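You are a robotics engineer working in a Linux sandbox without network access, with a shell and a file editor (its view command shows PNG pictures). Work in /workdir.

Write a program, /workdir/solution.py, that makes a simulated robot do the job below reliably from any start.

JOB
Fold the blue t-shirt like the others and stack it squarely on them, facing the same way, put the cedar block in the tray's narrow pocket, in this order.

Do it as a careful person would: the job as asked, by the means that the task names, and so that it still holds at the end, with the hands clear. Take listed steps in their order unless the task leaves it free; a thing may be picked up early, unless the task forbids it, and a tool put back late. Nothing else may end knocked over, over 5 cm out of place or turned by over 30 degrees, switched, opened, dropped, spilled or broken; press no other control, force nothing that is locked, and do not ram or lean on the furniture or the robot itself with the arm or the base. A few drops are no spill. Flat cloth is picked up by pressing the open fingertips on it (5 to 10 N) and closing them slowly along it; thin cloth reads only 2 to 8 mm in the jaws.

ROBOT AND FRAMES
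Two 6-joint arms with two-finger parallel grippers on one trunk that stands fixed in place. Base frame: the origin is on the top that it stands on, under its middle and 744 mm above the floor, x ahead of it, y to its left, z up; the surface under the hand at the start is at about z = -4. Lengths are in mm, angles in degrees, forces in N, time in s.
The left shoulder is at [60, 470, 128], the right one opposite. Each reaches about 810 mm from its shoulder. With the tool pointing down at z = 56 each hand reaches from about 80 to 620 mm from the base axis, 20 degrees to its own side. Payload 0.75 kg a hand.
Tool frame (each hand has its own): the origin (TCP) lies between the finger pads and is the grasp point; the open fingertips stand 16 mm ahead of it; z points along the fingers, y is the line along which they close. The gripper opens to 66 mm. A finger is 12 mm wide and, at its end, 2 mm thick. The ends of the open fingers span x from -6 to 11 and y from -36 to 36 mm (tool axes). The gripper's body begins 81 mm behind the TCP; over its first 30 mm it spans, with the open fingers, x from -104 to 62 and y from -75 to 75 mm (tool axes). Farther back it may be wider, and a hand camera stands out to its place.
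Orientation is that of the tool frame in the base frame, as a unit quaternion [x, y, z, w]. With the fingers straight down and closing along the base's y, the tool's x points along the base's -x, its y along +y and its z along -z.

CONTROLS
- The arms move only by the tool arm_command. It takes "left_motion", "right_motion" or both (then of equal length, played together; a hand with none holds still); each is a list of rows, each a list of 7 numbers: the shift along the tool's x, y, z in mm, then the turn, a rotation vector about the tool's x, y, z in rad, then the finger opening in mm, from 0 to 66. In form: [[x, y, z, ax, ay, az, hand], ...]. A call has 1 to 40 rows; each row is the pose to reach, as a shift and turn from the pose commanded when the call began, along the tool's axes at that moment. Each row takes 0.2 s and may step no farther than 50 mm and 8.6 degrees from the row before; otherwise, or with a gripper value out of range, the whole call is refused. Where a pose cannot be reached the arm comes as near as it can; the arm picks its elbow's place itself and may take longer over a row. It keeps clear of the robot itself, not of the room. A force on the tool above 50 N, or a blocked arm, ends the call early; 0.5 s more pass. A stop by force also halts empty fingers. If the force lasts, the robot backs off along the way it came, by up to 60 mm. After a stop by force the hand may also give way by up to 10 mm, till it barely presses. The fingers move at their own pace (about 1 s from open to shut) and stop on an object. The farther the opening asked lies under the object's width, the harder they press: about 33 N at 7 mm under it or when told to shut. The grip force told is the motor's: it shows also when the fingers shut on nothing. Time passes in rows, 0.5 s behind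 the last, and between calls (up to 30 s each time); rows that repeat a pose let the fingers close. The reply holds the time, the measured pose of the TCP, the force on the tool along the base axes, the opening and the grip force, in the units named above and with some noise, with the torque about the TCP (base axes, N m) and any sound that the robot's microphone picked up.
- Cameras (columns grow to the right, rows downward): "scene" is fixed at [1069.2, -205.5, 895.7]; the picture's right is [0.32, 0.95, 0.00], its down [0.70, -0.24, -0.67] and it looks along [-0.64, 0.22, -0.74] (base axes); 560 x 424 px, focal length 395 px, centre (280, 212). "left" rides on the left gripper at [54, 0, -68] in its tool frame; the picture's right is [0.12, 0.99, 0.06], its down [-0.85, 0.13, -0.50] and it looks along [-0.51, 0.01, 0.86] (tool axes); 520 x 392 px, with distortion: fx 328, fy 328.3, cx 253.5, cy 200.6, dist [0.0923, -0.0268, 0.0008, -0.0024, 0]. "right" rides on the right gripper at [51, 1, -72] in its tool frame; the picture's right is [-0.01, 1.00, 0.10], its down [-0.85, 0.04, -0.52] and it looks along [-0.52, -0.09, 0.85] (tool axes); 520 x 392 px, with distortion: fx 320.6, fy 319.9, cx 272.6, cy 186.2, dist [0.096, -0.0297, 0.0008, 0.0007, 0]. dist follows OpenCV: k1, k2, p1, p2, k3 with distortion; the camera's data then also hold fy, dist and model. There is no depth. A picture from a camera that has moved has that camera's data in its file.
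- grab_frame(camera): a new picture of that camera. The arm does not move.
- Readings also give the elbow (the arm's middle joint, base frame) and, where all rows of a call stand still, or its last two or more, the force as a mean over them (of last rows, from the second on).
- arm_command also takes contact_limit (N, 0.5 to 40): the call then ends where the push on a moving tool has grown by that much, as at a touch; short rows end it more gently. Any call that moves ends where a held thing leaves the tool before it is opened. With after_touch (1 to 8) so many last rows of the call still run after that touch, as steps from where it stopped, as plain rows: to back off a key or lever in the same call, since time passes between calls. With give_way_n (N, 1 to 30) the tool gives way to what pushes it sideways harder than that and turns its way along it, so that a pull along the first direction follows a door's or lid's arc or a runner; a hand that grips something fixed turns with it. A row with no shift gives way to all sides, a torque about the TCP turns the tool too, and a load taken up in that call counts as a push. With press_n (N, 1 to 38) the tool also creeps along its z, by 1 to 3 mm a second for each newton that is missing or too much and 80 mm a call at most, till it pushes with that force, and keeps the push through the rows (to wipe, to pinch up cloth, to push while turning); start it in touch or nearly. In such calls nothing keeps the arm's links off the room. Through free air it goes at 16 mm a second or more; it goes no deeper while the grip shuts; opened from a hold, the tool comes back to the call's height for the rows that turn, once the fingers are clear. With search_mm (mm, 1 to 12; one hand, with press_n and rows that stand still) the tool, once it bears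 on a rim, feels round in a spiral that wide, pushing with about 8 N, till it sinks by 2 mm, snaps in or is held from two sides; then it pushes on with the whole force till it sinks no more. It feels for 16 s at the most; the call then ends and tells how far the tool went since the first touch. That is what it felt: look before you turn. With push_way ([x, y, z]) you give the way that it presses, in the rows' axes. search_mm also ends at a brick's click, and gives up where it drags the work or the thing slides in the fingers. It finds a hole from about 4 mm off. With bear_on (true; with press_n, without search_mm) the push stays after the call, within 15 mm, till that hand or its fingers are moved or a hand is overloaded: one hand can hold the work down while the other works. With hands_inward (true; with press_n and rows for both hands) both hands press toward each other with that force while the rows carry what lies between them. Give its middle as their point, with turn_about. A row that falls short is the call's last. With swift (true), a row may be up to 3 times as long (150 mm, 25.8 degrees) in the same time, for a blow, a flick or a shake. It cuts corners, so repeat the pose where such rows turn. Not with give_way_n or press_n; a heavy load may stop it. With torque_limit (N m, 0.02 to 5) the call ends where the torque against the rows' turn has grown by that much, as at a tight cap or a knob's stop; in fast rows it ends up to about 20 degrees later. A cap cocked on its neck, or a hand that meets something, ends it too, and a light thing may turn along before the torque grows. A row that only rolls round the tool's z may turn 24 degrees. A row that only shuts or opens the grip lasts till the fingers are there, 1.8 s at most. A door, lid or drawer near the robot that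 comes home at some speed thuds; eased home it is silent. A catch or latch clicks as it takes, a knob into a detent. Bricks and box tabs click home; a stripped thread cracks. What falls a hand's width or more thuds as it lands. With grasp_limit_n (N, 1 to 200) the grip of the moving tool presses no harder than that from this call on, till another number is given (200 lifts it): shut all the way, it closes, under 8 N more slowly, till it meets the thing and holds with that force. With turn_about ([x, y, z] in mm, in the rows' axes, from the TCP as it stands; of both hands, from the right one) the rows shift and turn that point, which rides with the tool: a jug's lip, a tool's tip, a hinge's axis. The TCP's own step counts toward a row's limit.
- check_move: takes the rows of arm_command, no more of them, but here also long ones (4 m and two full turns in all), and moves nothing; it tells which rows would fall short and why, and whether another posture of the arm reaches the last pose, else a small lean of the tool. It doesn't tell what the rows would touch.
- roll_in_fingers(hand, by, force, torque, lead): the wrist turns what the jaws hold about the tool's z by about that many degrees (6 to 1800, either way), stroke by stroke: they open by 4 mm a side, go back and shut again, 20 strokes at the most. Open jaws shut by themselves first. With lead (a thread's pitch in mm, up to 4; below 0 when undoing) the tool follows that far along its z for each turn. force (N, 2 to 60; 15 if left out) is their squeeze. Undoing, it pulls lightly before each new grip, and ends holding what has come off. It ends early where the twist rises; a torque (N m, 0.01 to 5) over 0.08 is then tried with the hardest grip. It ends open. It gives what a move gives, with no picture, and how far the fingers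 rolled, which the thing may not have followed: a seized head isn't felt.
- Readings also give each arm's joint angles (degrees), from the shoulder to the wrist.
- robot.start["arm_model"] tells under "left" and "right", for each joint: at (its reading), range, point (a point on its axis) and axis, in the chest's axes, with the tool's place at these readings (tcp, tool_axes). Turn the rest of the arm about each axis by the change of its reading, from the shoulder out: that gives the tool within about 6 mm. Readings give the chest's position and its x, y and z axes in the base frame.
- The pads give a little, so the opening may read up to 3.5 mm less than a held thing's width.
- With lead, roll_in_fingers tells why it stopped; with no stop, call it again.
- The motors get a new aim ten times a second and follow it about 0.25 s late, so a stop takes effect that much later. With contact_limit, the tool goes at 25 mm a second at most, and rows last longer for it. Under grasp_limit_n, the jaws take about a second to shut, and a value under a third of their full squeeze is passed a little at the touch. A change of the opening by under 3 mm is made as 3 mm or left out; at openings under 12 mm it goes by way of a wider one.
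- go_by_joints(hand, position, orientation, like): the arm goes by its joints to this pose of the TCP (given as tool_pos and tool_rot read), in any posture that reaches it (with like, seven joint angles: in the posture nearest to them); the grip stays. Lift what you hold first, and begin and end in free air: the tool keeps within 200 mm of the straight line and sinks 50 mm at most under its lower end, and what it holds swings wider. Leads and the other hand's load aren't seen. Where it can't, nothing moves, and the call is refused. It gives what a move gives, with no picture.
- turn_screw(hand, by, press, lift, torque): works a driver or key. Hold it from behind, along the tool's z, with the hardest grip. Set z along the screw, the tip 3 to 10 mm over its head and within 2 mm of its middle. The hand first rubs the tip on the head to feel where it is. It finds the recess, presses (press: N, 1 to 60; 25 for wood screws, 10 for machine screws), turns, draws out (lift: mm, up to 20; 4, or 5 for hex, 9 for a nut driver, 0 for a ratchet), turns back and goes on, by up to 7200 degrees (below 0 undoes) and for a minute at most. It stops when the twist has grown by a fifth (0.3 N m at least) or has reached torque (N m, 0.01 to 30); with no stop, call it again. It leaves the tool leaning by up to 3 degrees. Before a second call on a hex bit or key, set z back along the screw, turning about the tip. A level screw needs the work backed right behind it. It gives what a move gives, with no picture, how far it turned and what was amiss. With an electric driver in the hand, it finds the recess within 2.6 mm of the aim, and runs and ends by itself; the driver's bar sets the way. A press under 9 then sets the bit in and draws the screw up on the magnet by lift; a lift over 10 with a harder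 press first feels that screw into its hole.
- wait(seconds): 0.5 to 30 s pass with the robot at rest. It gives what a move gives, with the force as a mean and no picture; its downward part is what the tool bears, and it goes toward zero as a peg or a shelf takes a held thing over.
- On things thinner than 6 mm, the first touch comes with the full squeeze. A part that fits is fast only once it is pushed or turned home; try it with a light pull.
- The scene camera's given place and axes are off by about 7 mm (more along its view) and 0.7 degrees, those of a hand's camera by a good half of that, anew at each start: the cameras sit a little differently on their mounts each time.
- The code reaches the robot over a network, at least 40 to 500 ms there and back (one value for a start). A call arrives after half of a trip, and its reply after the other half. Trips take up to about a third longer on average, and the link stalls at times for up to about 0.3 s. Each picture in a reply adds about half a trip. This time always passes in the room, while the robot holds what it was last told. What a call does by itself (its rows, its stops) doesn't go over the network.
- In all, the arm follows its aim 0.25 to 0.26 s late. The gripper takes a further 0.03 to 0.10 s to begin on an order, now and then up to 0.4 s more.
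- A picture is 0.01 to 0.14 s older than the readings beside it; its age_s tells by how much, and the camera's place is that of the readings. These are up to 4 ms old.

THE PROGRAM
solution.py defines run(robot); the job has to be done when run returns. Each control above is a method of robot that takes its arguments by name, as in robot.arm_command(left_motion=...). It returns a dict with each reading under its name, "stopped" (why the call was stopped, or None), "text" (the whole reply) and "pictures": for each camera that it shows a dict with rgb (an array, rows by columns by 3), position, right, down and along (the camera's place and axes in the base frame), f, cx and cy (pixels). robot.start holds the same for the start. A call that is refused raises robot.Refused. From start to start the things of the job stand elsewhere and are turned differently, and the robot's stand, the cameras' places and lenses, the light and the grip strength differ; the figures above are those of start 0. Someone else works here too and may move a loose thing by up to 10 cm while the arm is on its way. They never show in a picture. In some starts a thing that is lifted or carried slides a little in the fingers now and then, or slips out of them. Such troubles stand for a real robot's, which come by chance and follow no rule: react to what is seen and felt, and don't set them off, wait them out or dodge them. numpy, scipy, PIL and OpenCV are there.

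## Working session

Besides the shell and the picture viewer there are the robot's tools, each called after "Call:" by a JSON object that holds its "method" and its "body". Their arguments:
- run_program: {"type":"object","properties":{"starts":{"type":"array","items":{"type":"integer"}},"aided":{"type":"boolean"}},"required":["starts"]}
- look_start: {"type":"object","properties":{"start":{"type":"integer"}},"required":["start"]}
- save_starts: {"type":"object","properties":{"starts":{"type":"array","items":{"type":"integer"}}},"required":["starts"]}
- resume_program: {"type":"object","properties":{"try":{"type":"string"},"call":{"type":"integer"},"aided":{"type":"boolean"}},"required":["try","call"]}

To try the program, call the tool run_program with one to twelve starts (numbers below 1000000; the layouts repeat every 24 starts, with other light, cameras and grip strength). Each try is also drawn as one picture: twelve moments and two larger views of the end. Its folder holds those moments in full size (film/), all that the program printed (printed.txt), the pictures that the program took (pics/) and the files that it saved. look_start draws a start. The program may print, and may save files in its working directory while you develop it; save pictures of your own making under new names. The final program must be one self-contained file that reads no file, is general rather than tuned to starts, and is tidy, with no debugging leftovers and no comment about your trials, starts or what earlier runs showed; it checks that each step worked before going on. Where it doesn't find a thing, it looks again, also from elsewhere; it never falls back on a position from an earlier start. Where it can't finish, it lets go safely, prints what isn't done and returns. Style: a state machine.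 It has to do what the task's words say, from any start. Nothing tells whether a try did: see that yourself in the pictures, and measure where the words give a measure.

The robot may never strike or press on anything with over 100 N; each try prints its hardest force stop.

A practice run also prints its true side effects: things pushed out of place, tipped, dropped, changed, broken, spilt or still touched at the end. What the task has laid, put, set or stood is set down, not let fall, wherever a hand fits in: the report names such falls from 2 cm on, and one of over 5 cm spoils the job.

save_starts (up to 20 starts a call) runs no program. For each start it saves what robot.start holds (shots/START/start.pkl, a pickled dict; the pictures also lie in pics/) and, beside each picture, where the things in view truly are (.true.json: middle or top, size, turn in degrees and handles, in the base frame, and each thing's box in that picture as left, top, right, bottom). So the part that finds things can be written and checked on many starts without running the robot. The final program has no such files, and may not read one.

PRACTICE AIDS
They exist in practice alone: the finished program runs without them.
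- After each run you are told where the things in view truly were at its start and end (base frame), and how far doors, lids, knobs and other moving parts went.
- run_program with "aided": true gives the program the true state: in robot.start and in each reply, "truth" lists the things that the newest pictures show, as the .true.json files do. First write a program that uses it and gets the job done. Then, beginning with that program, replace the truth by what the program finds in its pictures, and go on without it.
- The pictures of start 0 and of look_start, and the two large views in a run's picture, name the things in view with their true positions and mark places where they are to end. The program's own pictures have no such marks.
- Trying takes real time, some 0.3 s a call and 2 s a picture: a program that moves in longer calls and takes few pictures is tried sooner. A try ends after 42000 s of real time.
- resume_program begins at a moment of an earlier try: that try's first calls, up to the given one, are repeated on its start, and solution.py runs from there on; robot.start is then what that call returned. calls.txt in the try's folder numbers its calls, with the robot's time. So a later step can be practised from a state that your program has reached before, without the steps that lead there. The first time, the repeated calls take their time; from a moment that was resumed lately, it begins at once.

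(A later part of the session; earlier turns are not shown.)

```bash
cd /workdir && cat src/a_geom.py src/b_motion.py src/c_sight.py
```

```text
"""Folds the blue t-shirt onto the pile in the tray, then puts the cedar block in the tray's narrow pocket.

The states of Job, in their usual order:
    gauge, survey                      calibrate both arms on the table's grain, measure the tray and the pile
    park_block                         set the block aside, out of the shirt's way
    draw_out, spread, lay_flat, halve  open the shirt and fold it in half; inspect picks each of these by what it sees
    fetch_tray, stack, smooth          slide the pile within reach of both hands and lay the shirt on it, sides under
    check_stack, return_tray           measure the stack and slide the tray back to its place
    place_block                        set the block down in the pocket

Lengths are in mm and angles in degrees, in the base frame.
"""

from collections import Counter
from contextlib import suppress
from copy import copy
from dataclasses import dataclass, field, replace
from itertools import product

import cv2
import numpy as np
from scipy import ndimage
from scipy.optimize import least_squares
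from scipy.spatial.transform import Rotation

SIDES = ("left", "right")
SIGN = {"left": 1.0, "right": -1.0}


class Trouble(Exception):
    """A step did not go as it should."""


# ---------------------------------------------------------------- geometry

UPPER_ARM, FOREARM, HAND, FINGERTIP = 305.94, 300.0, 199.7, 16.0
ELBOW_BEND = np.radians(11.31)
WRIST_REACH = 580.0
WRIST_FOLD = 116.0


def unit(v):
    v = np.asarray(v, float)
    return v / np.maximum(np.linalg.norm(v, axis=-1, keepdims=True), 1e-9)


def length(v):
    return float(np.linalg.norm(v))


def heading(v):
    return float(np.degrees(np.arctan2(v[1], v[0])))


def toward(angle):
    return np.array([np.cos(np.radians(angle)), np.sin(np.radians(angle))])


def wrap(angle, middle=0.0, period=360.0):
    return (angle - middle + period / 2) % period + middle - period / 2


def at(xy, z):
    return np.array([xy[0], xy[1], z], float)


def turn(degrees):
    return Rotation.from_rotvec(np.radians(degrees)).as_matrix()


def shoulder(side):
    return np.array([60.0, 470.0 * SIGN[side], 128.0])


def tool_axes(yaw, lean=(0.0, 0.0)):
    """Fingers down and turned by yaw, then pointed aside by lean (degrees along x and y)."""
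    return turn([lean[1], -lean[0], 0.0]) @ turn([0.0, 0.0, yaw]) @ np.diag([-1.0, 1.0, -1.0])


def joints_of(side, tcp, axes):
    wrist = tcp - HAND * axes[:, 2] - shoulder(side)
    swing = np.arctan2(wrist[1], wrist[0])
    cosine = np.clip((wrist @ wrist - UPPER_ARM**2 - FOREARM**2) / (2 * UPPER_ARM * FOREARM), -1, 1)
    elbow = np.arccos(cosine)
    pitch = (np.arctan2(np.hypot(*wrist[:2]), wrist[2])
             - np.arctan2(FOREARM * np.sin(elbow), UPPER_ARM + FOREARM * cosine))
    m = Rotation.from_euler("ZY", [swing, pitch + elbow]).as_matrix().T @ axes
    return np.degrees([swing, pitch - ELBOW_BEND, elbow + ELBOW_BEND, np.arctan2(m[1, 2], m[0, 2]),
                       np.arccos(np.clip(m[2, 2], -1, 1)), np.arctan2(m[2, 1], -m[2, 0])])


def pose_of(side, joints):
    """The TCP and the tool's axes for one set of joint angles, or for a stack of them."""
    q = np.moveaxis(np.radians(joints), -1, 0)
    upper = Rotation.from_euler("ZY", np.stack([q[0], q[1] + ELBOW_BEND], -1)).as_matrix()
    fore = Rotation.from_euler("ZY", np.stack([q[0], q[1] + q[2]], -1)).as_matrix()
    axes = fore @ Rotation.from_euler("ZYZ", np.stack(q[3:], -1)).as_matrix()
    return shoulder(side) + UPPER_ARM * upper[..., 2] + FOREARM * fore[..., 2] + HAND * axes[..., 2], axes


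def reaches(side, tip, axes):
    tcp = tip - FINGERTIP * axes[:, 2]
    return (length(tcp - HAND * axes[:, 2] - shoulder(side)) <= WRIST_REACH
            and joints_of(side, tcp, axes)[4] <= WRIST_FOLD)


# ---------------------------------------------------------------- the arms

WIDE = 66.0
LOW_CAMERA = 34.0  # the lean from which a hand's camera comes down on the cloth
JOINT_FRICTION = np.array([0.25, 0.52, 0.6, 0.35, 0.2, 0.4])


@dataclass(frozen=True)
class Pose:
    """Where the fingertips truly are to be, how the tool is turned, and the opening."""
    tip: np.ndarray
    yaw: float
    grip: float
    lean: np.ndarray = field(default_factory=lambda: np.zeros(2))

    def but(self, **changes):
        return replace(self, **changes)

    def shifted(self, xy=(0.0, 0.0), z=0.0):
        return self.but(tip=self.tip + at(xy, z))

    def blend(self, other, part):
        return Pose(*(a + (b - a) * part for a, b in zip(vars(self).values(), vars(other).values())))


class Arm:
    """One arm: what it was told, what it reads, and how its readings err."""

    def __init__(self, side, reply):
        self.side = side
        self.error = np.zeros(15)
        self.slip = np.zeros(6)
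        self.hidden = self.wood = None
        self.read(reply)
        self.restart(self.opening)

    def read(self, reply):
        self.tcp = np.array(reply[self.side + "_tool_pos"], float)
        self.axes = Rotation.from_quat(reply[self.side + "_tool_rot"]).as_matrix()
        self.joints = joints_of(self.side, self.tcp, self.axes)
        self.opening = reply[self.side + "_grip_width"]
        self.squeeze = reply[self.side + "_grasp_force"]

    def misreading(self, joints, error=None):
        """True less read joint angles: fixed offsets and the links' flex."""
        error = self.error if error is None else error
        q = np.moveaxis(np.radians(joints), -1, 0)
        zero = np.zeros_like(q[0])
        reach = 0.6 * (np.sin(q[1] + ELBOW_BEND) + np.sin(q[1] + q[2]))
        return error[:6] + np.stack([zero, error[6] * reach, zero, error[7] * np.sin(q[3]),
                                     error[8] * np.sin(q[1] + q[2] + q[4]), zero], -1)

    def lag(self, joints):
        """Read less commanded joint angles: sag and friction."""
        upper, fore = np.sin(np.radians(joints[1]) + ELBOW_BEND), np.sin(np.radians(joints[1] + joints[2]))
        return np.array([0.0, 0.65 * (upper + fore), 0.72 * fore, 0.0, 0.0, 0.0]) - JOINT_FRICTION * self.slip

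    @property
    def tip(self):
        tcp, axes = pose_of(self.side, self.joints + self.misreading(self.joints))
        return tcp + FINGERTIP * axes[:, 2]

    def restart(self, grip):
        """Takes the pose that is read as the one that was meant."""
        axes = pose_of(self.side, self.joints + self.misreading(self.joints))[1]
        lean = unit(axes[:2, 2]) * np.degrees(np.arccos(np.clip(-axes[2, 2], -1, 1)))
        yaw = heading(-(turn([-lean[1], lean[0], 0.0]) @ axes)[:2, 0])
        self.pose = Pose(self.tip, wrap(yaw, self.joints[0]), grip, lean)
        self.aim = self.joints
        self.command = pose_of(self.side, self.joints - self.lag(self.joints))

    def reachable(self, pose):
        """The pose, leaned away from the shoulder as far as it takes to reach it."""
        outward = unit((pose.tip - shoulder(self.side))[:2])
        for extra in range(85):
            if reaches(self.side, pose.tip, tool_axes(pose.yaw, pose.lean + extra * outward)):
                return pose.but(lean=pose.lean + extra * outward)
        raise Trouble(f"the {self.side} hand cannot reach {np.round(pose.tip)}")

    def command_for(self, pose):
        """The command that brings the fingertips to pose, coming from the one before."""
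        axes = tool_axes(pose.yaw, pose.lean)
        joints = joints_of(self.side, pose.tip - FINGERTIP * axes[:, 2], axes)
        joints = joints - self.misreading(joints)
        self.slip = np.clip(self.slip + np.clip(wrap(joints - self.aim) / 0.6, -1, 1), -1, 1)
        self.aim = joints
        return pose_of(self.side, joints - self.lag(joints))

    def row(self, place, axes, grip):
        """A command as the robot takes it: from the last one, in the tool's axes."""
        origin, frame = self.command
        twist = Rotation.from_matrix(frame.T @ axes).as_rotvec()
        return np.r_[frame.T @ (place - origin), twist, np.clip(grip, 0, WIDE)].tolist()

    def level(self, tip, grip, yaw, slant, bank):
        """The pose at tip nearest to yaw and to the lean slant, with the line of closing tilted by bank."""
        yaw = wrap(yaw, heading((tip - shoulder(self.side))[:2]))
        choices = product(range(-75, 76, 5), range(-34, 51, 2))
        for swing, lean in sorted(choices, key=lambda c: np.hypot(1.5 * c[0], c[1] - slant) + 8 * max(c[1] - LOW_CAMERA, 0)):
            pose = Pose(tip, yaw + swing, grip, lean * toward(yaw + swing) + bank * toward(yaw + swing - 90))
            if reaches(self.side, tip + [0, 0, 30], tool_axes(pose.yaw, pose.lean)):
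                return pose
        raise Trouble(f"the {self.side} hand cannot reach {np.round(tip)}")


class Rig:
    """Both arms and the cameras."""

    def __init__(self, robot):
        self.robot = robot
        self.arms = {side: Arm(side, robot.start) for side in SIDES}
        self.left, self.right = self.arms.values()
        self.table = -4.0

    def spot(self, xy, height=0.0):
        return at(xy, self.table + height)

    def look(self, side):
        return View(self.robot.grab_frame(camera=side)["pictures"][side], self.arms[side])

    def swing(self, side, pose):
        """Takes a hand through free air to pose by its joints, with the elbow up."""
        arm = self.arms[side]
        pose = arm.reachable(pose.but(grip=arm.pose.grip))
        place, axes = arm.command_for(pose)
        like = np.insert(arm.aim * [-SIGN[side], 1, 1, -SIGN[side], 1, -SIGN[side]], 2, 0.0)
        reply = self.robot.go_by_joints(hand=side, position=place.tolist(), like=like.tolist(),
                                        orientation=Rotation.from_matrix(axes).as_quat().tolist())
        arm.read(reply)
        if reply["stopped"]:
            arm.restart(pose.grip)
            raise Trouble(f"a move ended early: {reply['stopped']}")
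        arm.pose, arm.command = pose, (place, axes)

    def is_clear(self, side, poses):
        """Whether the arm can pass through poses and keep some room to the robot itself."""
        arm = copy(self.arms[side])
        half_turned = arm.pose.but(yaw=(arm.pose.yaw + poses[0].yaw) / 2)
        poses = [half_turned] + [pose.shifted(6 * unit((shoulder(side) - pose.tip)[:2]), -6) for pose in poses]
        rows = [arm.row(*arm.command_for(arm.reachable(pose)), pose.grip) for pose in poses]
        return "short" not in self.robot.check_move(**{side + "_motion": rows})["text"]

    def move(self, ways, pace=42.0, trim=True, **options):
        """Moves the hands together through their lists of poses, pace mm a row at most."""
        rows = {side: [] for side in ways}
        for goals in zip(*ways.values()):
            legs = {side: (self.arms[side].pose, self.arms[side].reachable(goal)) for side, goal in zip(ways, goals)}
            count = int(np.ceil(max(max(length(b.tip - a.tip) / pace, 1.0,
                                        np.hypot(b.yaw - a.yaw, length(b.lean - a.lean)) / 7.5)
                                    for a, b in legs.values())))
            for k in range(1, count + 1):
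                self._extend(rows, {side: self.arms[side].reachable(a.blend(b, k / count))
                                    for side, (a, b) in legs.items()})
        count = len(next(iter(rows.values())))
        for first in range(0, count, 40):
            reply = self._send({side: r[first:first + 40] for side, r in rows.items()}, options)
            if reply["stopped"]:
                return reply
        for arm in (self.arms[side] for side in ways):
            place, axes = arm.command
            if "press_n" in options:
                creep = axes[:, 2] * ((arm.tcp - place) @ axes[:, 2] + 1.0)
                arm.command = place + creep, axes
                arm.pose = arm.pose.but(tip=arm.pose.tip + creep)
            elif trim:
                arm.command = place + 0.7 * np.clip(arm.tip - arm.pose.tip, -12, 12), axes
        return reply

    def _extend(self, rows, poses):
        """Adds the rows that lead to poses, each within the robot's step limits."""
        steps = {}
        for side, pose in poses.items():
            arm = self.arms[side]
            place, axes = rows[side][-1][:2] if rows[side] else arm.command
            new_place, new_axes = arm.command_for(pose)
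            twist = np.degrees(Rotation.from_matrix(axes.T @ new_axes).as_rotvec())
            steps[side] = place, axes, new_place - place, twist
            arm.pose = pose
        count = 1 + int(max(max(length(shift) / 49.5, length(twist) / 8.5) for _, _, shift, twist in steps.values()))
        for side, (place, axes, shift, twist) in steps.items():
            rows[side] += [(place + shift * k / count, axes @ turn(twist * k / count), poses[side].grip)
                           for k in range(1, count + 1)]

    def _send(self, rows, options):
        motions = {side + "_motion": [self.arms[side].row(*step) for step in way] for side, way in rows.items()}
        reply = self.robot.arm_command(**motions, **options)
        short = "out of reach" in reply["text"]
        for arm in self.arms.values():
            arm.read(reply)
        for side, way in rows.items():
            arm = self.arms[side]
            if reply["stopped"] or short:
                arm.restart(0.0 if arm.squeeze > 5 else arm.opening)
            else:
                arm.command = way[-1][:2]
        if short or (reply["stopped"] and "contact_limit" not in options):
            raise Trouble(f"a move ended early: {reply['stopped'] or 'out of reach'}")
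        return reply


# ---------------------------------------------------------------- the cameras

class Grid:
    """A raster over the table: rows run along x, columns along y."""

    def __init__(self, low, high, cell):
        self.low, self.cell = np.array(low, float), cell
        self.xy = np.stack(np.meshgrid(*(np.arange(a, b, cell) for a, b in zip(low, high)), indexing="ij"), -1)

    def index(self, xy):
        return (np.asarray(xy) - self.low) / self.cell

    def place(self, index):
        return self.low + np.asarray(index) * self.cell

    def sample(self, image, xy):
        return ndimage.map_coordinates(np.asarray(image, np.float32), np.moveaxis(self.index(xy), -1, 0),
                                       order=1, mode="nearest")


class View:
    """A hand's picture and the place that it was truly taken from."""

    def __init__(self, picture, arm):
        self.rgb = np.asarray(picture["rgb"], np.float32)
        self.lens = np.array([[picture["f"], 0, picture["cx"] - 0.5],
                              [0, picture.get("fy", picture["f"]), picture["cy"] - 0.5], [0, 0, 1]])
        self.distortion = np.array(picture.get("dist", np.zeros(5)), float)
        u, _, v = np.linalg.svd(np.stack([picture["right"], picture["down"], picture["along"]], 1))
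        self.arm, self.joints = arm, arm.joints
        self.mount = arm.axes.T @ (picture["position"] - arm.tcp), arm.axes.T @ u @ v
        self.position, self.axes = camera_pose(arm, self.joints, self.mount, arm.error)

    def rays(self, pixels):
        """Directions of pixels (column, row) in the camera's own axes."""
        flat = cv2.undistortPoints(np.asarray(pixels, float).reshape(-1, 1, 2), self.lens, self.distortion)
        return unit(np.c_[flat.reshape(-1, 2), np.ones(len(flat))])

    def pixels(self, points):
        local = (points - self.position) @ self.axes
        depth = np.maximum(local[..., 2], 1e-3)
        x, y = local[..., 0] / depth, local[..., 1] / depth
        k1, k2, p1, p2, k3 = self.distortion
        r2 = np.minimum(x * x + y * y, 1.6)
        gain = 1 + r2 * (k1 + r2 * (k2 + r2 * k3))
        bent = np.stack([x * gain + 2 * p1 * x * y + p2 * (r2 + 2 * x * x),
                         y * gain + 2 * p2 * x * y + p1 * (r2 + 2 * y * y)], -1)
        return np.where((r2 < 1.6)[..., None], bent * self.lens.diagonal()[:2] + self.lens[:2, 2], -1e4)

    def from_above(self, grid, z, *images):
        """The images, which match the picture, as they would lie on the plane at height z."""
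        where = self.pixels(np.dstack([grid.xy, np.full(grid.xy.shape[:2], z)])).astype(np.float32)
        return [cv2.remap(np.asarray(image, np.float32), where, None, cv2.INTER_LINEAR) for image in images]


def camera_mount(mount, error):
    return mount[0] + error[12:15], turn(error[9:12]) @ mount[1]


def camera_pose(arm, joints, mount, error):
    tcp, axes = pose_of(arm.side, joints + arm.misreading(joints, error))
    place, own_axes = camera_mount(mount, error)
    return tcp + np.einsum("...ij,...j->...i", axes, place), axes @ own_axes


def blur(image, sigma):
    return cv2.GaussianBlur(np.asarray(image, np.float32), (0, 0), sigma)


def disc(radius):
    return cv2.getStructuringElement(cv2.MORPH_ELLIPSE, (2 * int(radius) + 1,) * 2)


def grown(mask, radius):
    return cv2.dilate(mask.astype(np.uint8), disc(radius)) > 0


def shrunk(mask, radius):
    return cv2.erode(mask.astype(np.uint8), disc(radius)) > 0


def tint(rgb, sigma=0.8):
    """Red and blue over green as logarithms, which shade leaves nearly alone, and the brightness."""
    soft = blur(rgb, sigma)
    logs = np.log(soft + 6.0)
    return logs[..., [0, 2]] - logs[..., 1:2], soft.max(2)


# ---------------------------------------------------------------- calibration

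ERROR_SPREAD = np.array([1.0, 0.8, 0.8, 2.5, 2.5, 2.5, 0.4, 0.4, 0.4, 0.35, 0.35, 0.35, 4.0, 4.0, 4.0])
FINGER_CORNERS = np.array([[7.0, -33.3, 16.5], [7.0, 33.3, 16.5]])


def finger_corners(views):
    """Rays to the open fingers' inner corners, which keep their place in a hand's pictures."""
    view = views[0]
    bright = blur(np.percentile([v.rgb.max(2) for v in views], 80, axis=0), 1.0)
    dark = bright < 0.5 * np.percentile(bright, 80)
    view.arm.hidden = grown(dark, 5)
    place, axes = camera_mount(view.mount, view.arm.error)
    guesses, beyond = (view.pixels(view.position + (points - place) @ axes @ view.axes.T)
                       for points in (FINGER_CORNERS, FINGER_CORNERS + [[0, 1, 3], [0, -1, 3]]))
    middle, corners = guesses[:, 0].mean(), []
    for guess, way in zip(guesses, beyond - guesses):
        own_half = (np.arange(dark.shape[1]) < middle) == (guess[0] < middle)
        finger = np.argwhere(largest_part(dark & own_half))[:, ::-1]
        origin = np.maximum(finger[np.argmax(finger @ way)] - 45, 0)
        window = bright[origin[1]:origin[1] + 90, origin[0]:origin[0] + 90]
        tip = np.argwhere(window < np.percentile(window, [1, 80]).mean())[:, ::-1] + origin
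        corners.append(tip[np.argsort(tip @ way)[-3:]].mean(0))
    return view.rays(corners)


def grain_map(view, grid, z):
    """The bare table's grain as seen from above, and where it was seen."""
    colour, bright = tint(view.rgb, 1.5)
    bare = shrunk((np.linalg.norm(colour - view.arm.wood, axis=2) < 0.16) & (bright > 0.55 * np.percentile(bright, 80)), 5)
    grey, seen = view.from_above(grid, z, blur(np.log(view.rgb.mean(2) + 6.0), 0.7), bare)
    seen = (seen > 0.99) & (np.linalg.norm(grid.xy - view.position[:2], axis=2) < 1.2 * (view.position[2] - z))
    grain = blur((grey - blur(grey * seen, 3.5) / (blur(seen, 3.5) + 1e-3)) * seen, 0.6) * seen
    return (grain / np.sqrt(blur(grain**2, 14) / (blur(seen, 14) + 1e-3) + 1e-6)).astype(np.float32), seen


def grain_matches(maps, grid, search):
    """Patches that two maps share: both maps' numbers, both places, and how sharp the match is."""
    half, reach = 24, int(search / grid.cell)
    cover = [cv2.blur(seen.astype(np.float32), (2 * half + 1,) * 2, borderType=cv2.BORDER_CONSTANT) for _, seen in maps]
    padded = [np.pad(grain, half + reach) for grain, _ in maps]
    matches = []
    for i in range(len(maps)):
        for j in range(i):
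            shared = np.argwhere((np.minimum(cover[i], cover[j]) > 0.75)[::30, ::30]) * 30
            for r, c in shared[::1 + len(shared) // 10]:
                patch = padded[i][r + reach:r + reach + 2 * half + 1, c + reach:c + reach + 2 * half + 1]
                area = padded[j][r:r + 2 * (half + reach) + 1, c:c + 2 * (half + reach) + 1]
                fit = cv2.matchTemplate(area, patch, cv2.TM_CCORR_NORMED)
                a, b = np.unravel_index(fit.argmax(), fit.shape)
                if fit[a, b] < 0.35 or not (0 < a < 2 * reach and 0 < b < 2 * reach):
                    continue
                p = fit[a - 1:a + 2, b - 1:b + 2]
                cross = (p[0, 2] + p[2, 0] - p[0, 0] - p[2, 2]) / 4
                curve = np.array([[2 * p[1, 1] - p[0, 1] - p[2, 1], cross], [cross, 2 * p[1, 1] - p[1, 0] - p[1, 2]]])
                if np.linalg.det(curve) > 1e-6:
                    fine = np.clip(np.linalg.solve(curve, [p[2, 1] - p[0, 1], p[1, 2] - p[1, 0]]) / 2, -1, 1)
                    matches.append((i, j, grid.place([r, c]), grid.place(fine + [r + a - reach, c + b - reach]),
                                    np.linalg.cholesky(curve / np.trace(curve)).T))
    return matches


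def calibrate(rig, views):
    """Finds the arms' misreadings and the table's height that make all views of the grain agree."""
    grid = Grid((40, -420), (640, 420), 2.0)
    groups = [[view for view in views if view.arm is arm] for arm in rig.arms.values()]
    views = groups[0] + groups[1]
    joints = [np.array([view.joints for view in group]) for group in groups]
    mounts = [[np.array(part) for part in zip(*(view.mount for view in group))] for group in groups]
    corners = [finger_corners(group) for group in groups]
    for group in groups:
        group[0].arm.wood = np.median([tint(view.rgb)[0][20:130, 160:360] for view in group], axis=(0, 1, 2))

    def unpack(x):
        errors = x[:-1].reshape(2, -1) * ERROR_SPREAD
        poses = [camera_pose(*args) for args in zip(rig.arms.values(), joints, mounts, errors)]
        return errors, *(np.concatenate(part) for part in zip(*poses)), -4.0 + 6.0 * x[-1]

    def gaps(x):
        _, places, axes, z = unpack(x)
        ends = []
        for index, rays in sights:
            rays = np.einsum("nij,nj->ni", axes[index], rays)
            ends.append(places[index, :2] + rays[:, :2] * (z - places[index, 2:]) / rays[:, 2:])
        return np.einsum("nij,nj->ni", sharpness, ends[0] - ends[1])

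    def misfit(x, scale):
        gap = gaps(x)
        parts = [x, 0.5 * (gap / np.sqrt(1 + (gap**2).sum(1, keepdims=True) / scale**2)).ravel()]
        for group, rays, error in zip(groups, corners, unpack(x)[0]):
            place, axes = camera_mount(group[0].mount, error)
            parts.append(250.0 * (unit((FINGER_CORNERS - place) @ axes) - rays).ravel())
        return np.concatenate(parts)

    x = np.r_[np.concatenate([arm.error / ERROR_SPREAD for arm in rig.arms.values()]), (rig.table + 4.0) / 6.0]
    for search, scales in ((70, (25.0, 6.0)), (20, (5.0, 2.0)), (8, (1.2,))):
        matches = grain_matches([grain_map(view, grid, rig.table) for view in views], grid, search)
        if len(matches) < 30:
            raise Trouble("the cameras saw too little of the table")
        first, second, here, there, sharpness = map(np.array, zip(*matches))
        _, places, axes, z = unpack(x)
        sights = [(index, np.einsum("nji,nj->ni", axes[index], np.c_[xy, np.full(len(xy), z)] - places[index]))
                  for index, xy in ((first, here), (second, there))]
        for scale in scales:
            x = least_squares(misfit, x, args=(scale,), max_nfev=20).x
        (rig.left.error, rig.right.error), places, axes, rig.table = unpack(x)
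        for view, position, own_axes in zip(views, places, axes):
            view.position, view.axes = position, own_axes
    return float(np.median(np.linalg.norm(gaps(x), axis=1)))
```

```bash
cd /workdir && cat src/d_shapes.py src/e_things.py src/g_look.py
```

```text
# ---------------------------------------------------------------- outlines on the table

class Outline:
    """The footprint of a thing on a grid, with its rim as evenly spaced points, anticlockwise."""

    def __init__(self, grid, mask):
        self.grid, self.mask = grid, mask
        self.points = grid.xy[mask]
        self.middle = self.points.mean(0)
        self.area = len(self.points) * grid.cell**2
        rim = max(cv2.findContours(mask.astype(np.uint8), cv2.RETR_EXTERNAL, cv2.CHAIN_APPROX_NONE)[0], key=len)
        rim = ndimage.gaussian_filter1d(grid.place(rim[:, 0, ::-1]), 1.5, axis=0, mode="wrap")
        run = np.r_[0, np.cumsum(np.linalg.norm(np.diff(rim, axis=0), axis=1))]
        self.rim = np.stack([np.interp(np.arange(run[-1]), run, c) for c in rim.T], 1)
        self.depths = (ndimage.distance_transform_edt(mask) - ndimage.distance_transform_edt(~mask)) * grid.cell

    def depth(self, xy):
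        """How far inside the outline points lie."""
        return self.grid.sample(self.depths, np.atleast_2d(xy))

    def farthest(self, angle):
        return self.rim[np.argmax(self.rim @ toward(angle))]

    def inward(self, corner):
        """The direction that leads from a corner into the thing."""
        return unit(self.points[np.linalg.norm(self.points - corner, axis=1) < 35].mean(0) - corner)

    def edge(self, start, way):
        """Where a line from start along way leaves the outline."""
        line = start + np.arange(600.0)[:, None] * way
        return line[np.argmax(self.depth(line) < 0)]


def largest_part(mask):
    labels, count = ndimage.label(mask)
    if not count:
        return mask
    return ndimage.binary_fill_holes(labels == 1 + np.bincount(labels.ravel())[1:].argmax())


def dyed(view, dye):
    """The pixels of the blue or of the green shirt, without its print."""
    colour, bright = tint(view.rgb)
    red, blue = np.moveaxis(colour, 2, 0)
    if dye == "blue":
        alike = blue - red - 0.1
    else:
        # Overexposed wood loses its red, and would pass for green.
        alike = np.where(bright < 235, np.minimum(view.arm.wood[0] - red - 0.13, -blue - 0.4 * red - 0.19), -9.0)
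    alike[view.arm.hidden | (bright < 0.1 * np.percentile(bright, 85))] = -9.0
    score = ndimage.minimum_filter(alike, 5)
    best = np.percentile(score, 99.3)
    own = np.median(colour[score > best - 0.1], axis=0)
    cloth = (best > 0) & (alike > min(0.08, best - 0.1)) & (np.linalg.norm(colour - own, axis=2) < 0.2)
    return grown(shrunk(cloth, 1), 1)


def shirt_votes(view):
    """+1 on the blue shirt, -1 on the table, 0 on all else."""
    colour, bright = tint(view.rgb)
    cloth, hidden = dyed(view, "blue"), view.arm.hidden
    if not cloth.any():
        return np.zeros_like(bright)
    own = np.median(colour[cloth], axis=0) - view.arm.wood
    share = (colour - view.arm.wood) @ own / (own @ own)
    cloth |= grown(cloth, 3) & (share > 0.5)
    table = (share < 0.22) & (bright > 0.1 * np.percentile(bright, 85))
    return np.where(hidden, 0.0, np.where(cloth, 1.0, -1.0 * table))


def outline_from(views, votes, z, name, gap=0.0):
    """What some view votes for and none against, on the plane at height z; bays with a mouth under gap are filled."""
    grid = Grid((0, -780), (820, 780), 1.5)
    votes = np.array([view.from_above(grid, z, own)[0] for view, own in zip(views, votes)])
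    mask = largest_part(grown(shrunk(grown((votes.max(0) > 0.3) & (votes.min(0) > -0.6), 2), 3), 1))
    if mask.sum() * grid.cell**2 < 9000:
        raise Trouble(f"the {name} is not in sight")
    reach = gap / 2 / grid.cell
    return Outline(grid, shrunk(largest_part(grown(mask, reach)), reach))


def find_shirt(rig, views):
    return outline_from(views, map(shirt_votes, views), rig.table + 4.0, "blue shirt")


def shift_seen(rig, view, outline, xy):
    """How far a close view shows the shirt round xy to lie from its outline; nothing if it does not show that place."""
    grid, reach = Grid(xy - 75, xy + 75, 1.5), 12
    votes = view.from_above(grid, rig.table + 4.0, shirt_votes(view))[0]
    votes = (votes * np.exp(-((grid.xy - xy)**2).sum(2) / (2 * 28.0**2)))[reach:-reach, reach:-reach]
    expected = np.clip(outline.depth(grid.xy) / 2.0, -1, 1)
    fit = (cv2.matchTemplate(expected, votes.astype(np.float32), cv2.TM_CCORR) + 150) / (np.abs(votes).sum() + 150)
    shifts = (reach - np.moveaxis(np.indices(fit.shape), 0, -1)) * grid.cell
    best = np.unravel_index((fit - 0.003 * np.linalg.norm(shifts, axis=2)).argmax(), fit.shape)
    if fit[best] < 0.55:
        raise Trouble("the shirt does not lie where it was seen")
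    return shifts[best]


class Body:
    """The shirt's own axes, from the straight edge (hem or fold) that lies opposite the heading.

    Its corners lie no farther aside than room; what lies beyond is a sleeve.
    """

    def __init__(self, outline, angle, room=250.0):
        self.outline = outline
        angles = angle + np.arange(-30, 30.1, 0.5)
        ahead = outline.rim @ toward(angles)
        nearness = np.exp(-np.abs(ahead - np.percentile(ahead, 5, axis=0)) / 12.0)
        self.angle = angle = angles[nearness.sum(0).argmax()]
        self.along, self.across = toward(angle), toward(angle + 90)
        band = outline.rim[outline.rim @ self.along < np.percentile(outline.rim @ self.along, 5) + 22]
        ahead, aside = (band - outline.middle) @ self.along, (band - outline.middle) @ self.across
        self.corners = {side: band[np.argmin(ahead + 0.84 * np.abs(aside - SIGN[side] * room))] for side in SIDES}
        self.width = length(self.corners["left"] - self.corners["right"])
        self.origin = (self.corners["left"] + self.corners["right"]) / 2
        ends = [outline.edge(self.point(60, aside), -self.along) for aside in np.linspace(-0.35, 0.35, 9) * self.width]
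        offsets = (ends - self.origin) @ self.along
        self.origin, self.waviness = self.point(offsets.mean()), np.ptp(offsets)
        self.long = ((outline.rim - self.origin) @ self.along).max()

    def point(self, ahead, aside=0.0):
        return self.origin + ahead * self.along + aside * self.across

    def sides(self, ahead):
        """Both side edges, that far from the straight edge."""
        return {side: self.outline.edge(self.point(ahead), SIGN[side] * self.across) for side in SIDES}


# ---------------------------------------------------------------- the block, the pile and the tray

TRAY_LONG, TRAY_WIDE, TRAY_HIGH, TRAY_FLOOR = 316.0, 235.0, 15.0, 5.0
POCKET_SHARE, WALL_SHARE = 0.198, 0.0155


@dataclass(frozen=True)
class Box:
    """A rectangle on the table: its middle, the heading of its length, its length and its width."""
    middle: np.ndarray
    angle: float
    long: float
    wide: float

    def point(self, ahead, aside=0.0):
        return self.middle + np.multiply.outer(ahead, toward(self.angle)) + np.multiply.outer(aside, toward(self.angle + 90))

    def local(self, xy):
        return (xy - self.middle) @ np.stack([toward(self.angle), toward(self.angle + 90)], 1)

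    def holds(self, xy, margin=0.0):
        return np.all(np.abs(self.local(xy)) < [self.long / 2 + margin, self.wide / 2 + margin], axis=-1)

    def corners(self):
        return self.point(np.array([1, 1, -1, -1]) * self.long / 2, np.array([1, -1, -1, 1]) * self.wide / 2)


def box_round(points):
    middle, (a, b), angle = cv2.minAreaRect(points.astype(np.float32))
    return Box(np.array(middle), angle + 90 * (b > a), max(a, b), min(a, b))


def block_shapes(view, grid, z, ground):
    """Each block-sized rectangle at height z that is redder than the ground, with how clearly it stands out."""
    colour, bright = tint(view.rgb)
    dark = np.log(np.percentile(bright, 85) / (bright + 1.0))
    clear = ~view.arm.hidden & (dark < 1.6)
    tinge, contrast = colour - ground, np.linalg.norm(colour - ground, axis=2)
    rosy = tinge @ toward(25)
    measures = np.minimum(contrast, 2.5 * tinge[..., 0]), rosy, np.minimum(rosy + 0.3 * dark, 4 * rosy)
    reds = clear * np.clip(measures, 0, None)
    bare, *feet = view.from_above(grid, z + 2.0, clear & (contrast < 0.16), *reds)
    seen, *tops = view.from_above(grid, z + 21.0, ~view.arm.hidden, *reds)
    for (foot, top), level in product(zip(feet, tops), np.geomspace(0.1, 0.4, 7)):
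        red = np.minimum(foot, top)
        labels, _ = ndimage.label(grown(shrunk(red > level, 4 / grid.cell), 4 / grid.cell))
        areas = np.bincount(labels.ravel()) * grid.cell**2
        for label in np.flatnonzero((areas > 400) & (areas < 2000)):
            part = labels == label
            box, halo = box_round(grid.xy[part]), grown(part, 8 / grid.cell)
            if (box.long < 54 and box.wide > 16 and seen[halo].min() > 0.5
                    and bare[grown(part, 30 / grid.cell) & ~halo].mean() > 0.25):
                step = 1 - red[halo & ~part].mean() / np.percentile(top[part], 25)
                filled = areas[label] / (box.long + grid.cell) / (box.wide + grid.cell)
                yield step * filled * np.exp(-np.log(areas[label] / 1100)**2 / 2), box


def clearest_block(shapes, least):
    score, box = max(shapes, key=lambda shape: shape[0], default=(0.0, None))
    if score < least:
        raise Trouble("the cedar block is not in sight")
    return box


def find_block(rig, views, tried):
    """The block anywhere on the table, rather not at places tried; the more views, the fainter it may be."""
    grid = Grid((-100, -750), (750, 750), 2.0)
    shapes = ((score * 0.75**sum(length(box.middle - place) < 25 for place in tried), box)
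              for view in views for score, box in block_shapes(view, grid, rig.table, view.arm.wood))
    return clearest_block(shapes, 0.66 - 0.026 * len(views))


def block_near(rig, view, xy):
    return clearest_block(block_shapes(view, Grid(xy - 150, xy + 150, 1.0), rig.table, view.arm.wood), 0.3)


def block_in(rig, view, pocket):
    grid, z = Grid(pocket.middle - 140, pocket.middle + 140, 1.0), rig.table + TRAY_FLOOR
    colour, seen = view.from_above(grid, z, tint(view.rgb)[0], ~view.arm.hidden)
    floor = np.median(colour[pocket.holds(grid.xy) & (seen > 0.99)], axis=0)
    return clearest_block(block_shapes(view, grid, z, floor), 0.3)


def crowding(rig, view, block, angle, size):
    """How much of the fingers' room is taken by other things when they close on the block along angle."""
    colour = tint(view.rgb)[0] - view.arm.wood
    taken = (np.linalg.norm(colour, axis=2) > 0.2) & (colour[..., 0] < 0.03) & ~view.arm.hidden
    grid = Grid(block.middle - 50, block.middle + 50, 1.0)
    return view.from_above(grid, rig.table + 12.0, taken)[0][Box(block.middle, angle, size + 30, 18).holds(grid.xy)].mean()


def top_height(rig, views, outline):
    """The height over the table at which all views of a folded shirt's print agree."""
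    grid, heights, agreement = Grid(outline.middle - 110, outline.middle + 110, 2.0), np.arange(10.0, 100.0, 2.0), []
    inside = outline.depth(grid.xy) > 15
    for height in heights:
        details = []
        for view in views:
            grey, seen = view.from_above(grid, rig.table + height, np.log(view.rgb.mean(2) + 6.0), ~view.arm.hidden)
            details.append((blur(grey, 1) - blur(grey, 3)) * shrunk(seen > 0.99, 7) * inside)
        agreement.append((np.sum(details, 0)**2).sum() / (np.square(details).sum() + 1e-9))
    return heights[np.argmax(agreement)]


def print_place(rig, views, outline, height):
    """The middle of the white print within an outline, or None where no print shows."""
    inside, white = outline.depths > 8, False
    for view in views:
        pale, seen = view.from_above(outline.grid, rig.table + height, blur(view.rgb.min(2), 1), ~view.arm.hidden)
        seen = inside & (seen > 0.99)
        if seen.sum() > 0.5 * inside.sum():
            white = white | (seen & (pale > 1.7 * np.median(pale[seen])))
    if np.sum(white) * outline.grid.cell**2 < 1200:
        return None
    return outline.grid.xy[largest_part(white)].mean(0)


def dye_outline(rig, views, dye, height=45.0):
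    votes = [(2.0 * dyed(view, dye) - 1) * ~view.arm.hidden for view in views]
    return outline_from(views, votes, rig.table + height, f"{dye} shirt", 50.0)


def folded_shirt(rig, views, dye):
    """The top shirt of the pile: a box that heads from its fold to its collar, its height and its outline."""
    height = top_height(rig, views, dye_outline(rig, views, dye))
    outline = dye_outline(rig, views, dye, height - 6.0)
    place = print_place(rig, views, outline, height)
    if place is None:
        raise Trouble(f"the {dye} shirt does not show its front")
    steps = (np.roll(outline.rim, 25, 0) - outline.rim) @ [1, 1j]
    angle = wrap(np.angle((steps**4).sum(), deg=True) / 4, heading(outline.middle - place), 90)
    box = Box(outline.middle, angle, 0.0, 0.0)
    low, high = np.percentile(box.local(outline.rim), [4, 96], axis=0)
    return Box(box.point(*(low + high) / 2), angle, *(high - low)), height, outline


def wall_relief(rig, views, grid):
    """Local brightness at the height of the tray's walls; not a number on cloth and where nothing was seen."""
    total = count = 0.0
    for view in views:
        free = ~(view.arm.hidden | dyed(view, "green") | dyed(view, "blue"))
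        grey, seen = view.from_above(grid, rig.table + TRAY_HIGH, np.log(view.rgb.mean(2) + 6.0), free)
        seen = shrunk(seen > 0.99, 3)
        total, count = total + (blur(grey, 1) - blur(grey * seen, 12) / (blur(seen, 12) + 1e-6)) * seen, count + seen
    return total / np.where(count, count, np.nan)


def fit_tray(rig, views, guess, turns, shift, scales):
    """How many walls were seen, and their middle lines as a box that heads from the pocket to the pile."""
    grid = Grid(guess.middle - 290, guess.middle + 290, 1.0)
    relief = wall_relief(rig, views, grid)
    steps, shifts, fits = np.arange(-250.0, 251.0), np.arange(-shift, shift + 1.0), []

    def ridges(angle, reach):
        """Along a line: how much darker it is just before (1), just after (-1), and on both sides (0)."""
        cuts = grid.sample(relief, replace(guess, angle=angle).point(*np.meshgrid(steps, np.linspace(-reach, reach, 60))))
        flanks = {way: np.tanh(np.nan_to_num(cuts - np.roll(cuts, 5 * way, 1)) / 0.1).mean(0) for way in (1, -1)}
        return {**flanks, 0: np.minimum(*flanks.values()).clip(0.0)}

    def best(flanks, walls):
        score = sum(np.interp(shifts + wall, steps, (flanks[way] + flanks[0]) / 2) for way, wall in walls.items())
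        score -= 0.002 * np.abs(shifts)
        return score.max(), shifts[score.argmax()]

    for angle in guess.angle + turns:
        lengthwise, crosswise = ridges(angle, 100), ridges(angle + 90, 150)
        for scale in scales:
            box = Box(guess.middle, angle, guess.long * scale, guess.wide * scale)
            ends, ahead = best(lengthwise, {-1: -box.long / 2, 0: (POCKET_SHARE - 0.5) * box.long, 1: box.long / 2})
            sides, aside = best(crosswise, {-1: -box.wide / 2, 1: box.wide / 2})
            fits.append((ends + sides, replace(box, middle=box.point(ahead, aside))))
    return max(fits, key=lambda fit: fit[0])


def find_tray(rig, views, guesses):
    """The tray near one of the guesses, each a middle and a heading."""
    fits = [fit_tray(rig, views, Box(*guess, TRAY_LONG, TRAY_WIDE), np.arange(-15, 16), 45, np.arange(0.88, 1.12, 0.01))
            for guess in guesses]
    walls, tray = max(fits, key=lambda fit: fit[0])
    if walls < 0.85:
        raise Trouble("the tray's walls are not in sight")
    return tray


def pocket_of(tray):
    wide = POCKET_SHARE * tray.long
    return Box(tray.point((wide - tray.long) / 2), tray.angle + 90, tray.wide, wide)


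# ---------------------------------------------------------------- looking

REST = (330, 440, 260), -20
GAUGE_POSES = [((330, 200, 260), -90), ((220, 80, 150), -120), ((260, -60, 200), -70), ((300, 30, 140), -55, (20, 10)),
               ((400, 20, 140), -30), ((220, 200, 200), -20, (20, -25)), ((330, 60, 250), 20, (-15, 0)),
               ((420, 230, 200), 30, (-25, -25)), ((240, 100, 160), 60, (15, -10)), ((380, 120, 150), 95, (0, -25))]
SEARCH_POSES = [((250, 400, 350), 0), ((300, 200, 340), 90), ((230, 300, 350), -90), ((200, 200, 260), 60),
                ((430, 300, 340), -90), ((430, 400, 350), 0, (15, 0)), ((380, 420, 350), 90)]
WORK_TIPS = [((200, 360, 290), (200, 60, 290)), ((400, 240, 290), (200, 180, 290)), ((460, 360, 290), (400, 180, 290))]


def own_side(rig, side, tip, yaw, lean=(0.0, 0.0)):
    """An open hand's pose, given for the left hand and mirrored for the right."""
    mirror = np.array([1.0, SIGN[side]])
    return Pose(rig.spot(mirror * tip[:2], tip[2]), yaw * SIGN[side], WIDE, mirror * lean)


def outward(side, xy):
    return heading(xy - shoulder(side)[:2])


def rest(rig, *sides):
    rig.move({side: [own_side(rig, side, *REST)] for side in sides})


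def search(rig, find, *what):
    """Looks over the table from more and more places, till find succeeds."""
    views = []
    for pose in SEARCH_POSES:
        views += look_from(rig, [pose, pose])
        with suppress(Trouble):
            return find(rig, views, *what)
    return find(rig, views, *what)


def look_from(rig, poses):
    rig.move({side: [own_side(rig, side, *pose)] for side, pose in zip(SIDES, poses)})
    return [rig.look(side) for side in SIDES]


def look_at_work(rig):
    """Views of the place where the shirt is folded."""
    return [view for tips in WORK_TIPS for view in look_from(rig, [(tip, -90) for tip in tips])]


def look_at(rig, side, middle, height, yaw):
    """A view of a place; where that is far off, the hand leans about it till it is within reach."""
    for lean in np.outer(range(60), toward(outward(side, middle))):
        axes = tool_axes(yaw, lean)
        tip = rig.spot(middle) + axes @ [0.42 * (height - 60), 0, -height]
        if reaches(side, tip, axes):
            break
    rig.move({side: [Pose(tip, yaw, WIDE, lean)]})
    return rig.look(side)


def see_block(rig, side, near, pocket=None):
    """The block near a place on the table or in the pocket, and its view; from other sides if one does not show it."""
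    yaw = pocket.angle - 90 if pocket else outward(side, near)
    for turned in (0, 50, -50):
        view = look_at(rig, side, near, 125, yaw + turned)
        with suppress(Trouble):
            return block_in(rig, view, pocket) if pocket else block_near(rig, view, near), view
    raise Trouble("the cedar block is not in sight")


def look_at_tray(rig, middle, angle):
    """Views of a tray that heads along angle, from three sides."""
    yaws = (-80, 0, 90) if angle < 60 else (-45, 20, 90, 140)
    return [look_at(rig, "right", middle, 300, yaw) for yaw in yaws]
```

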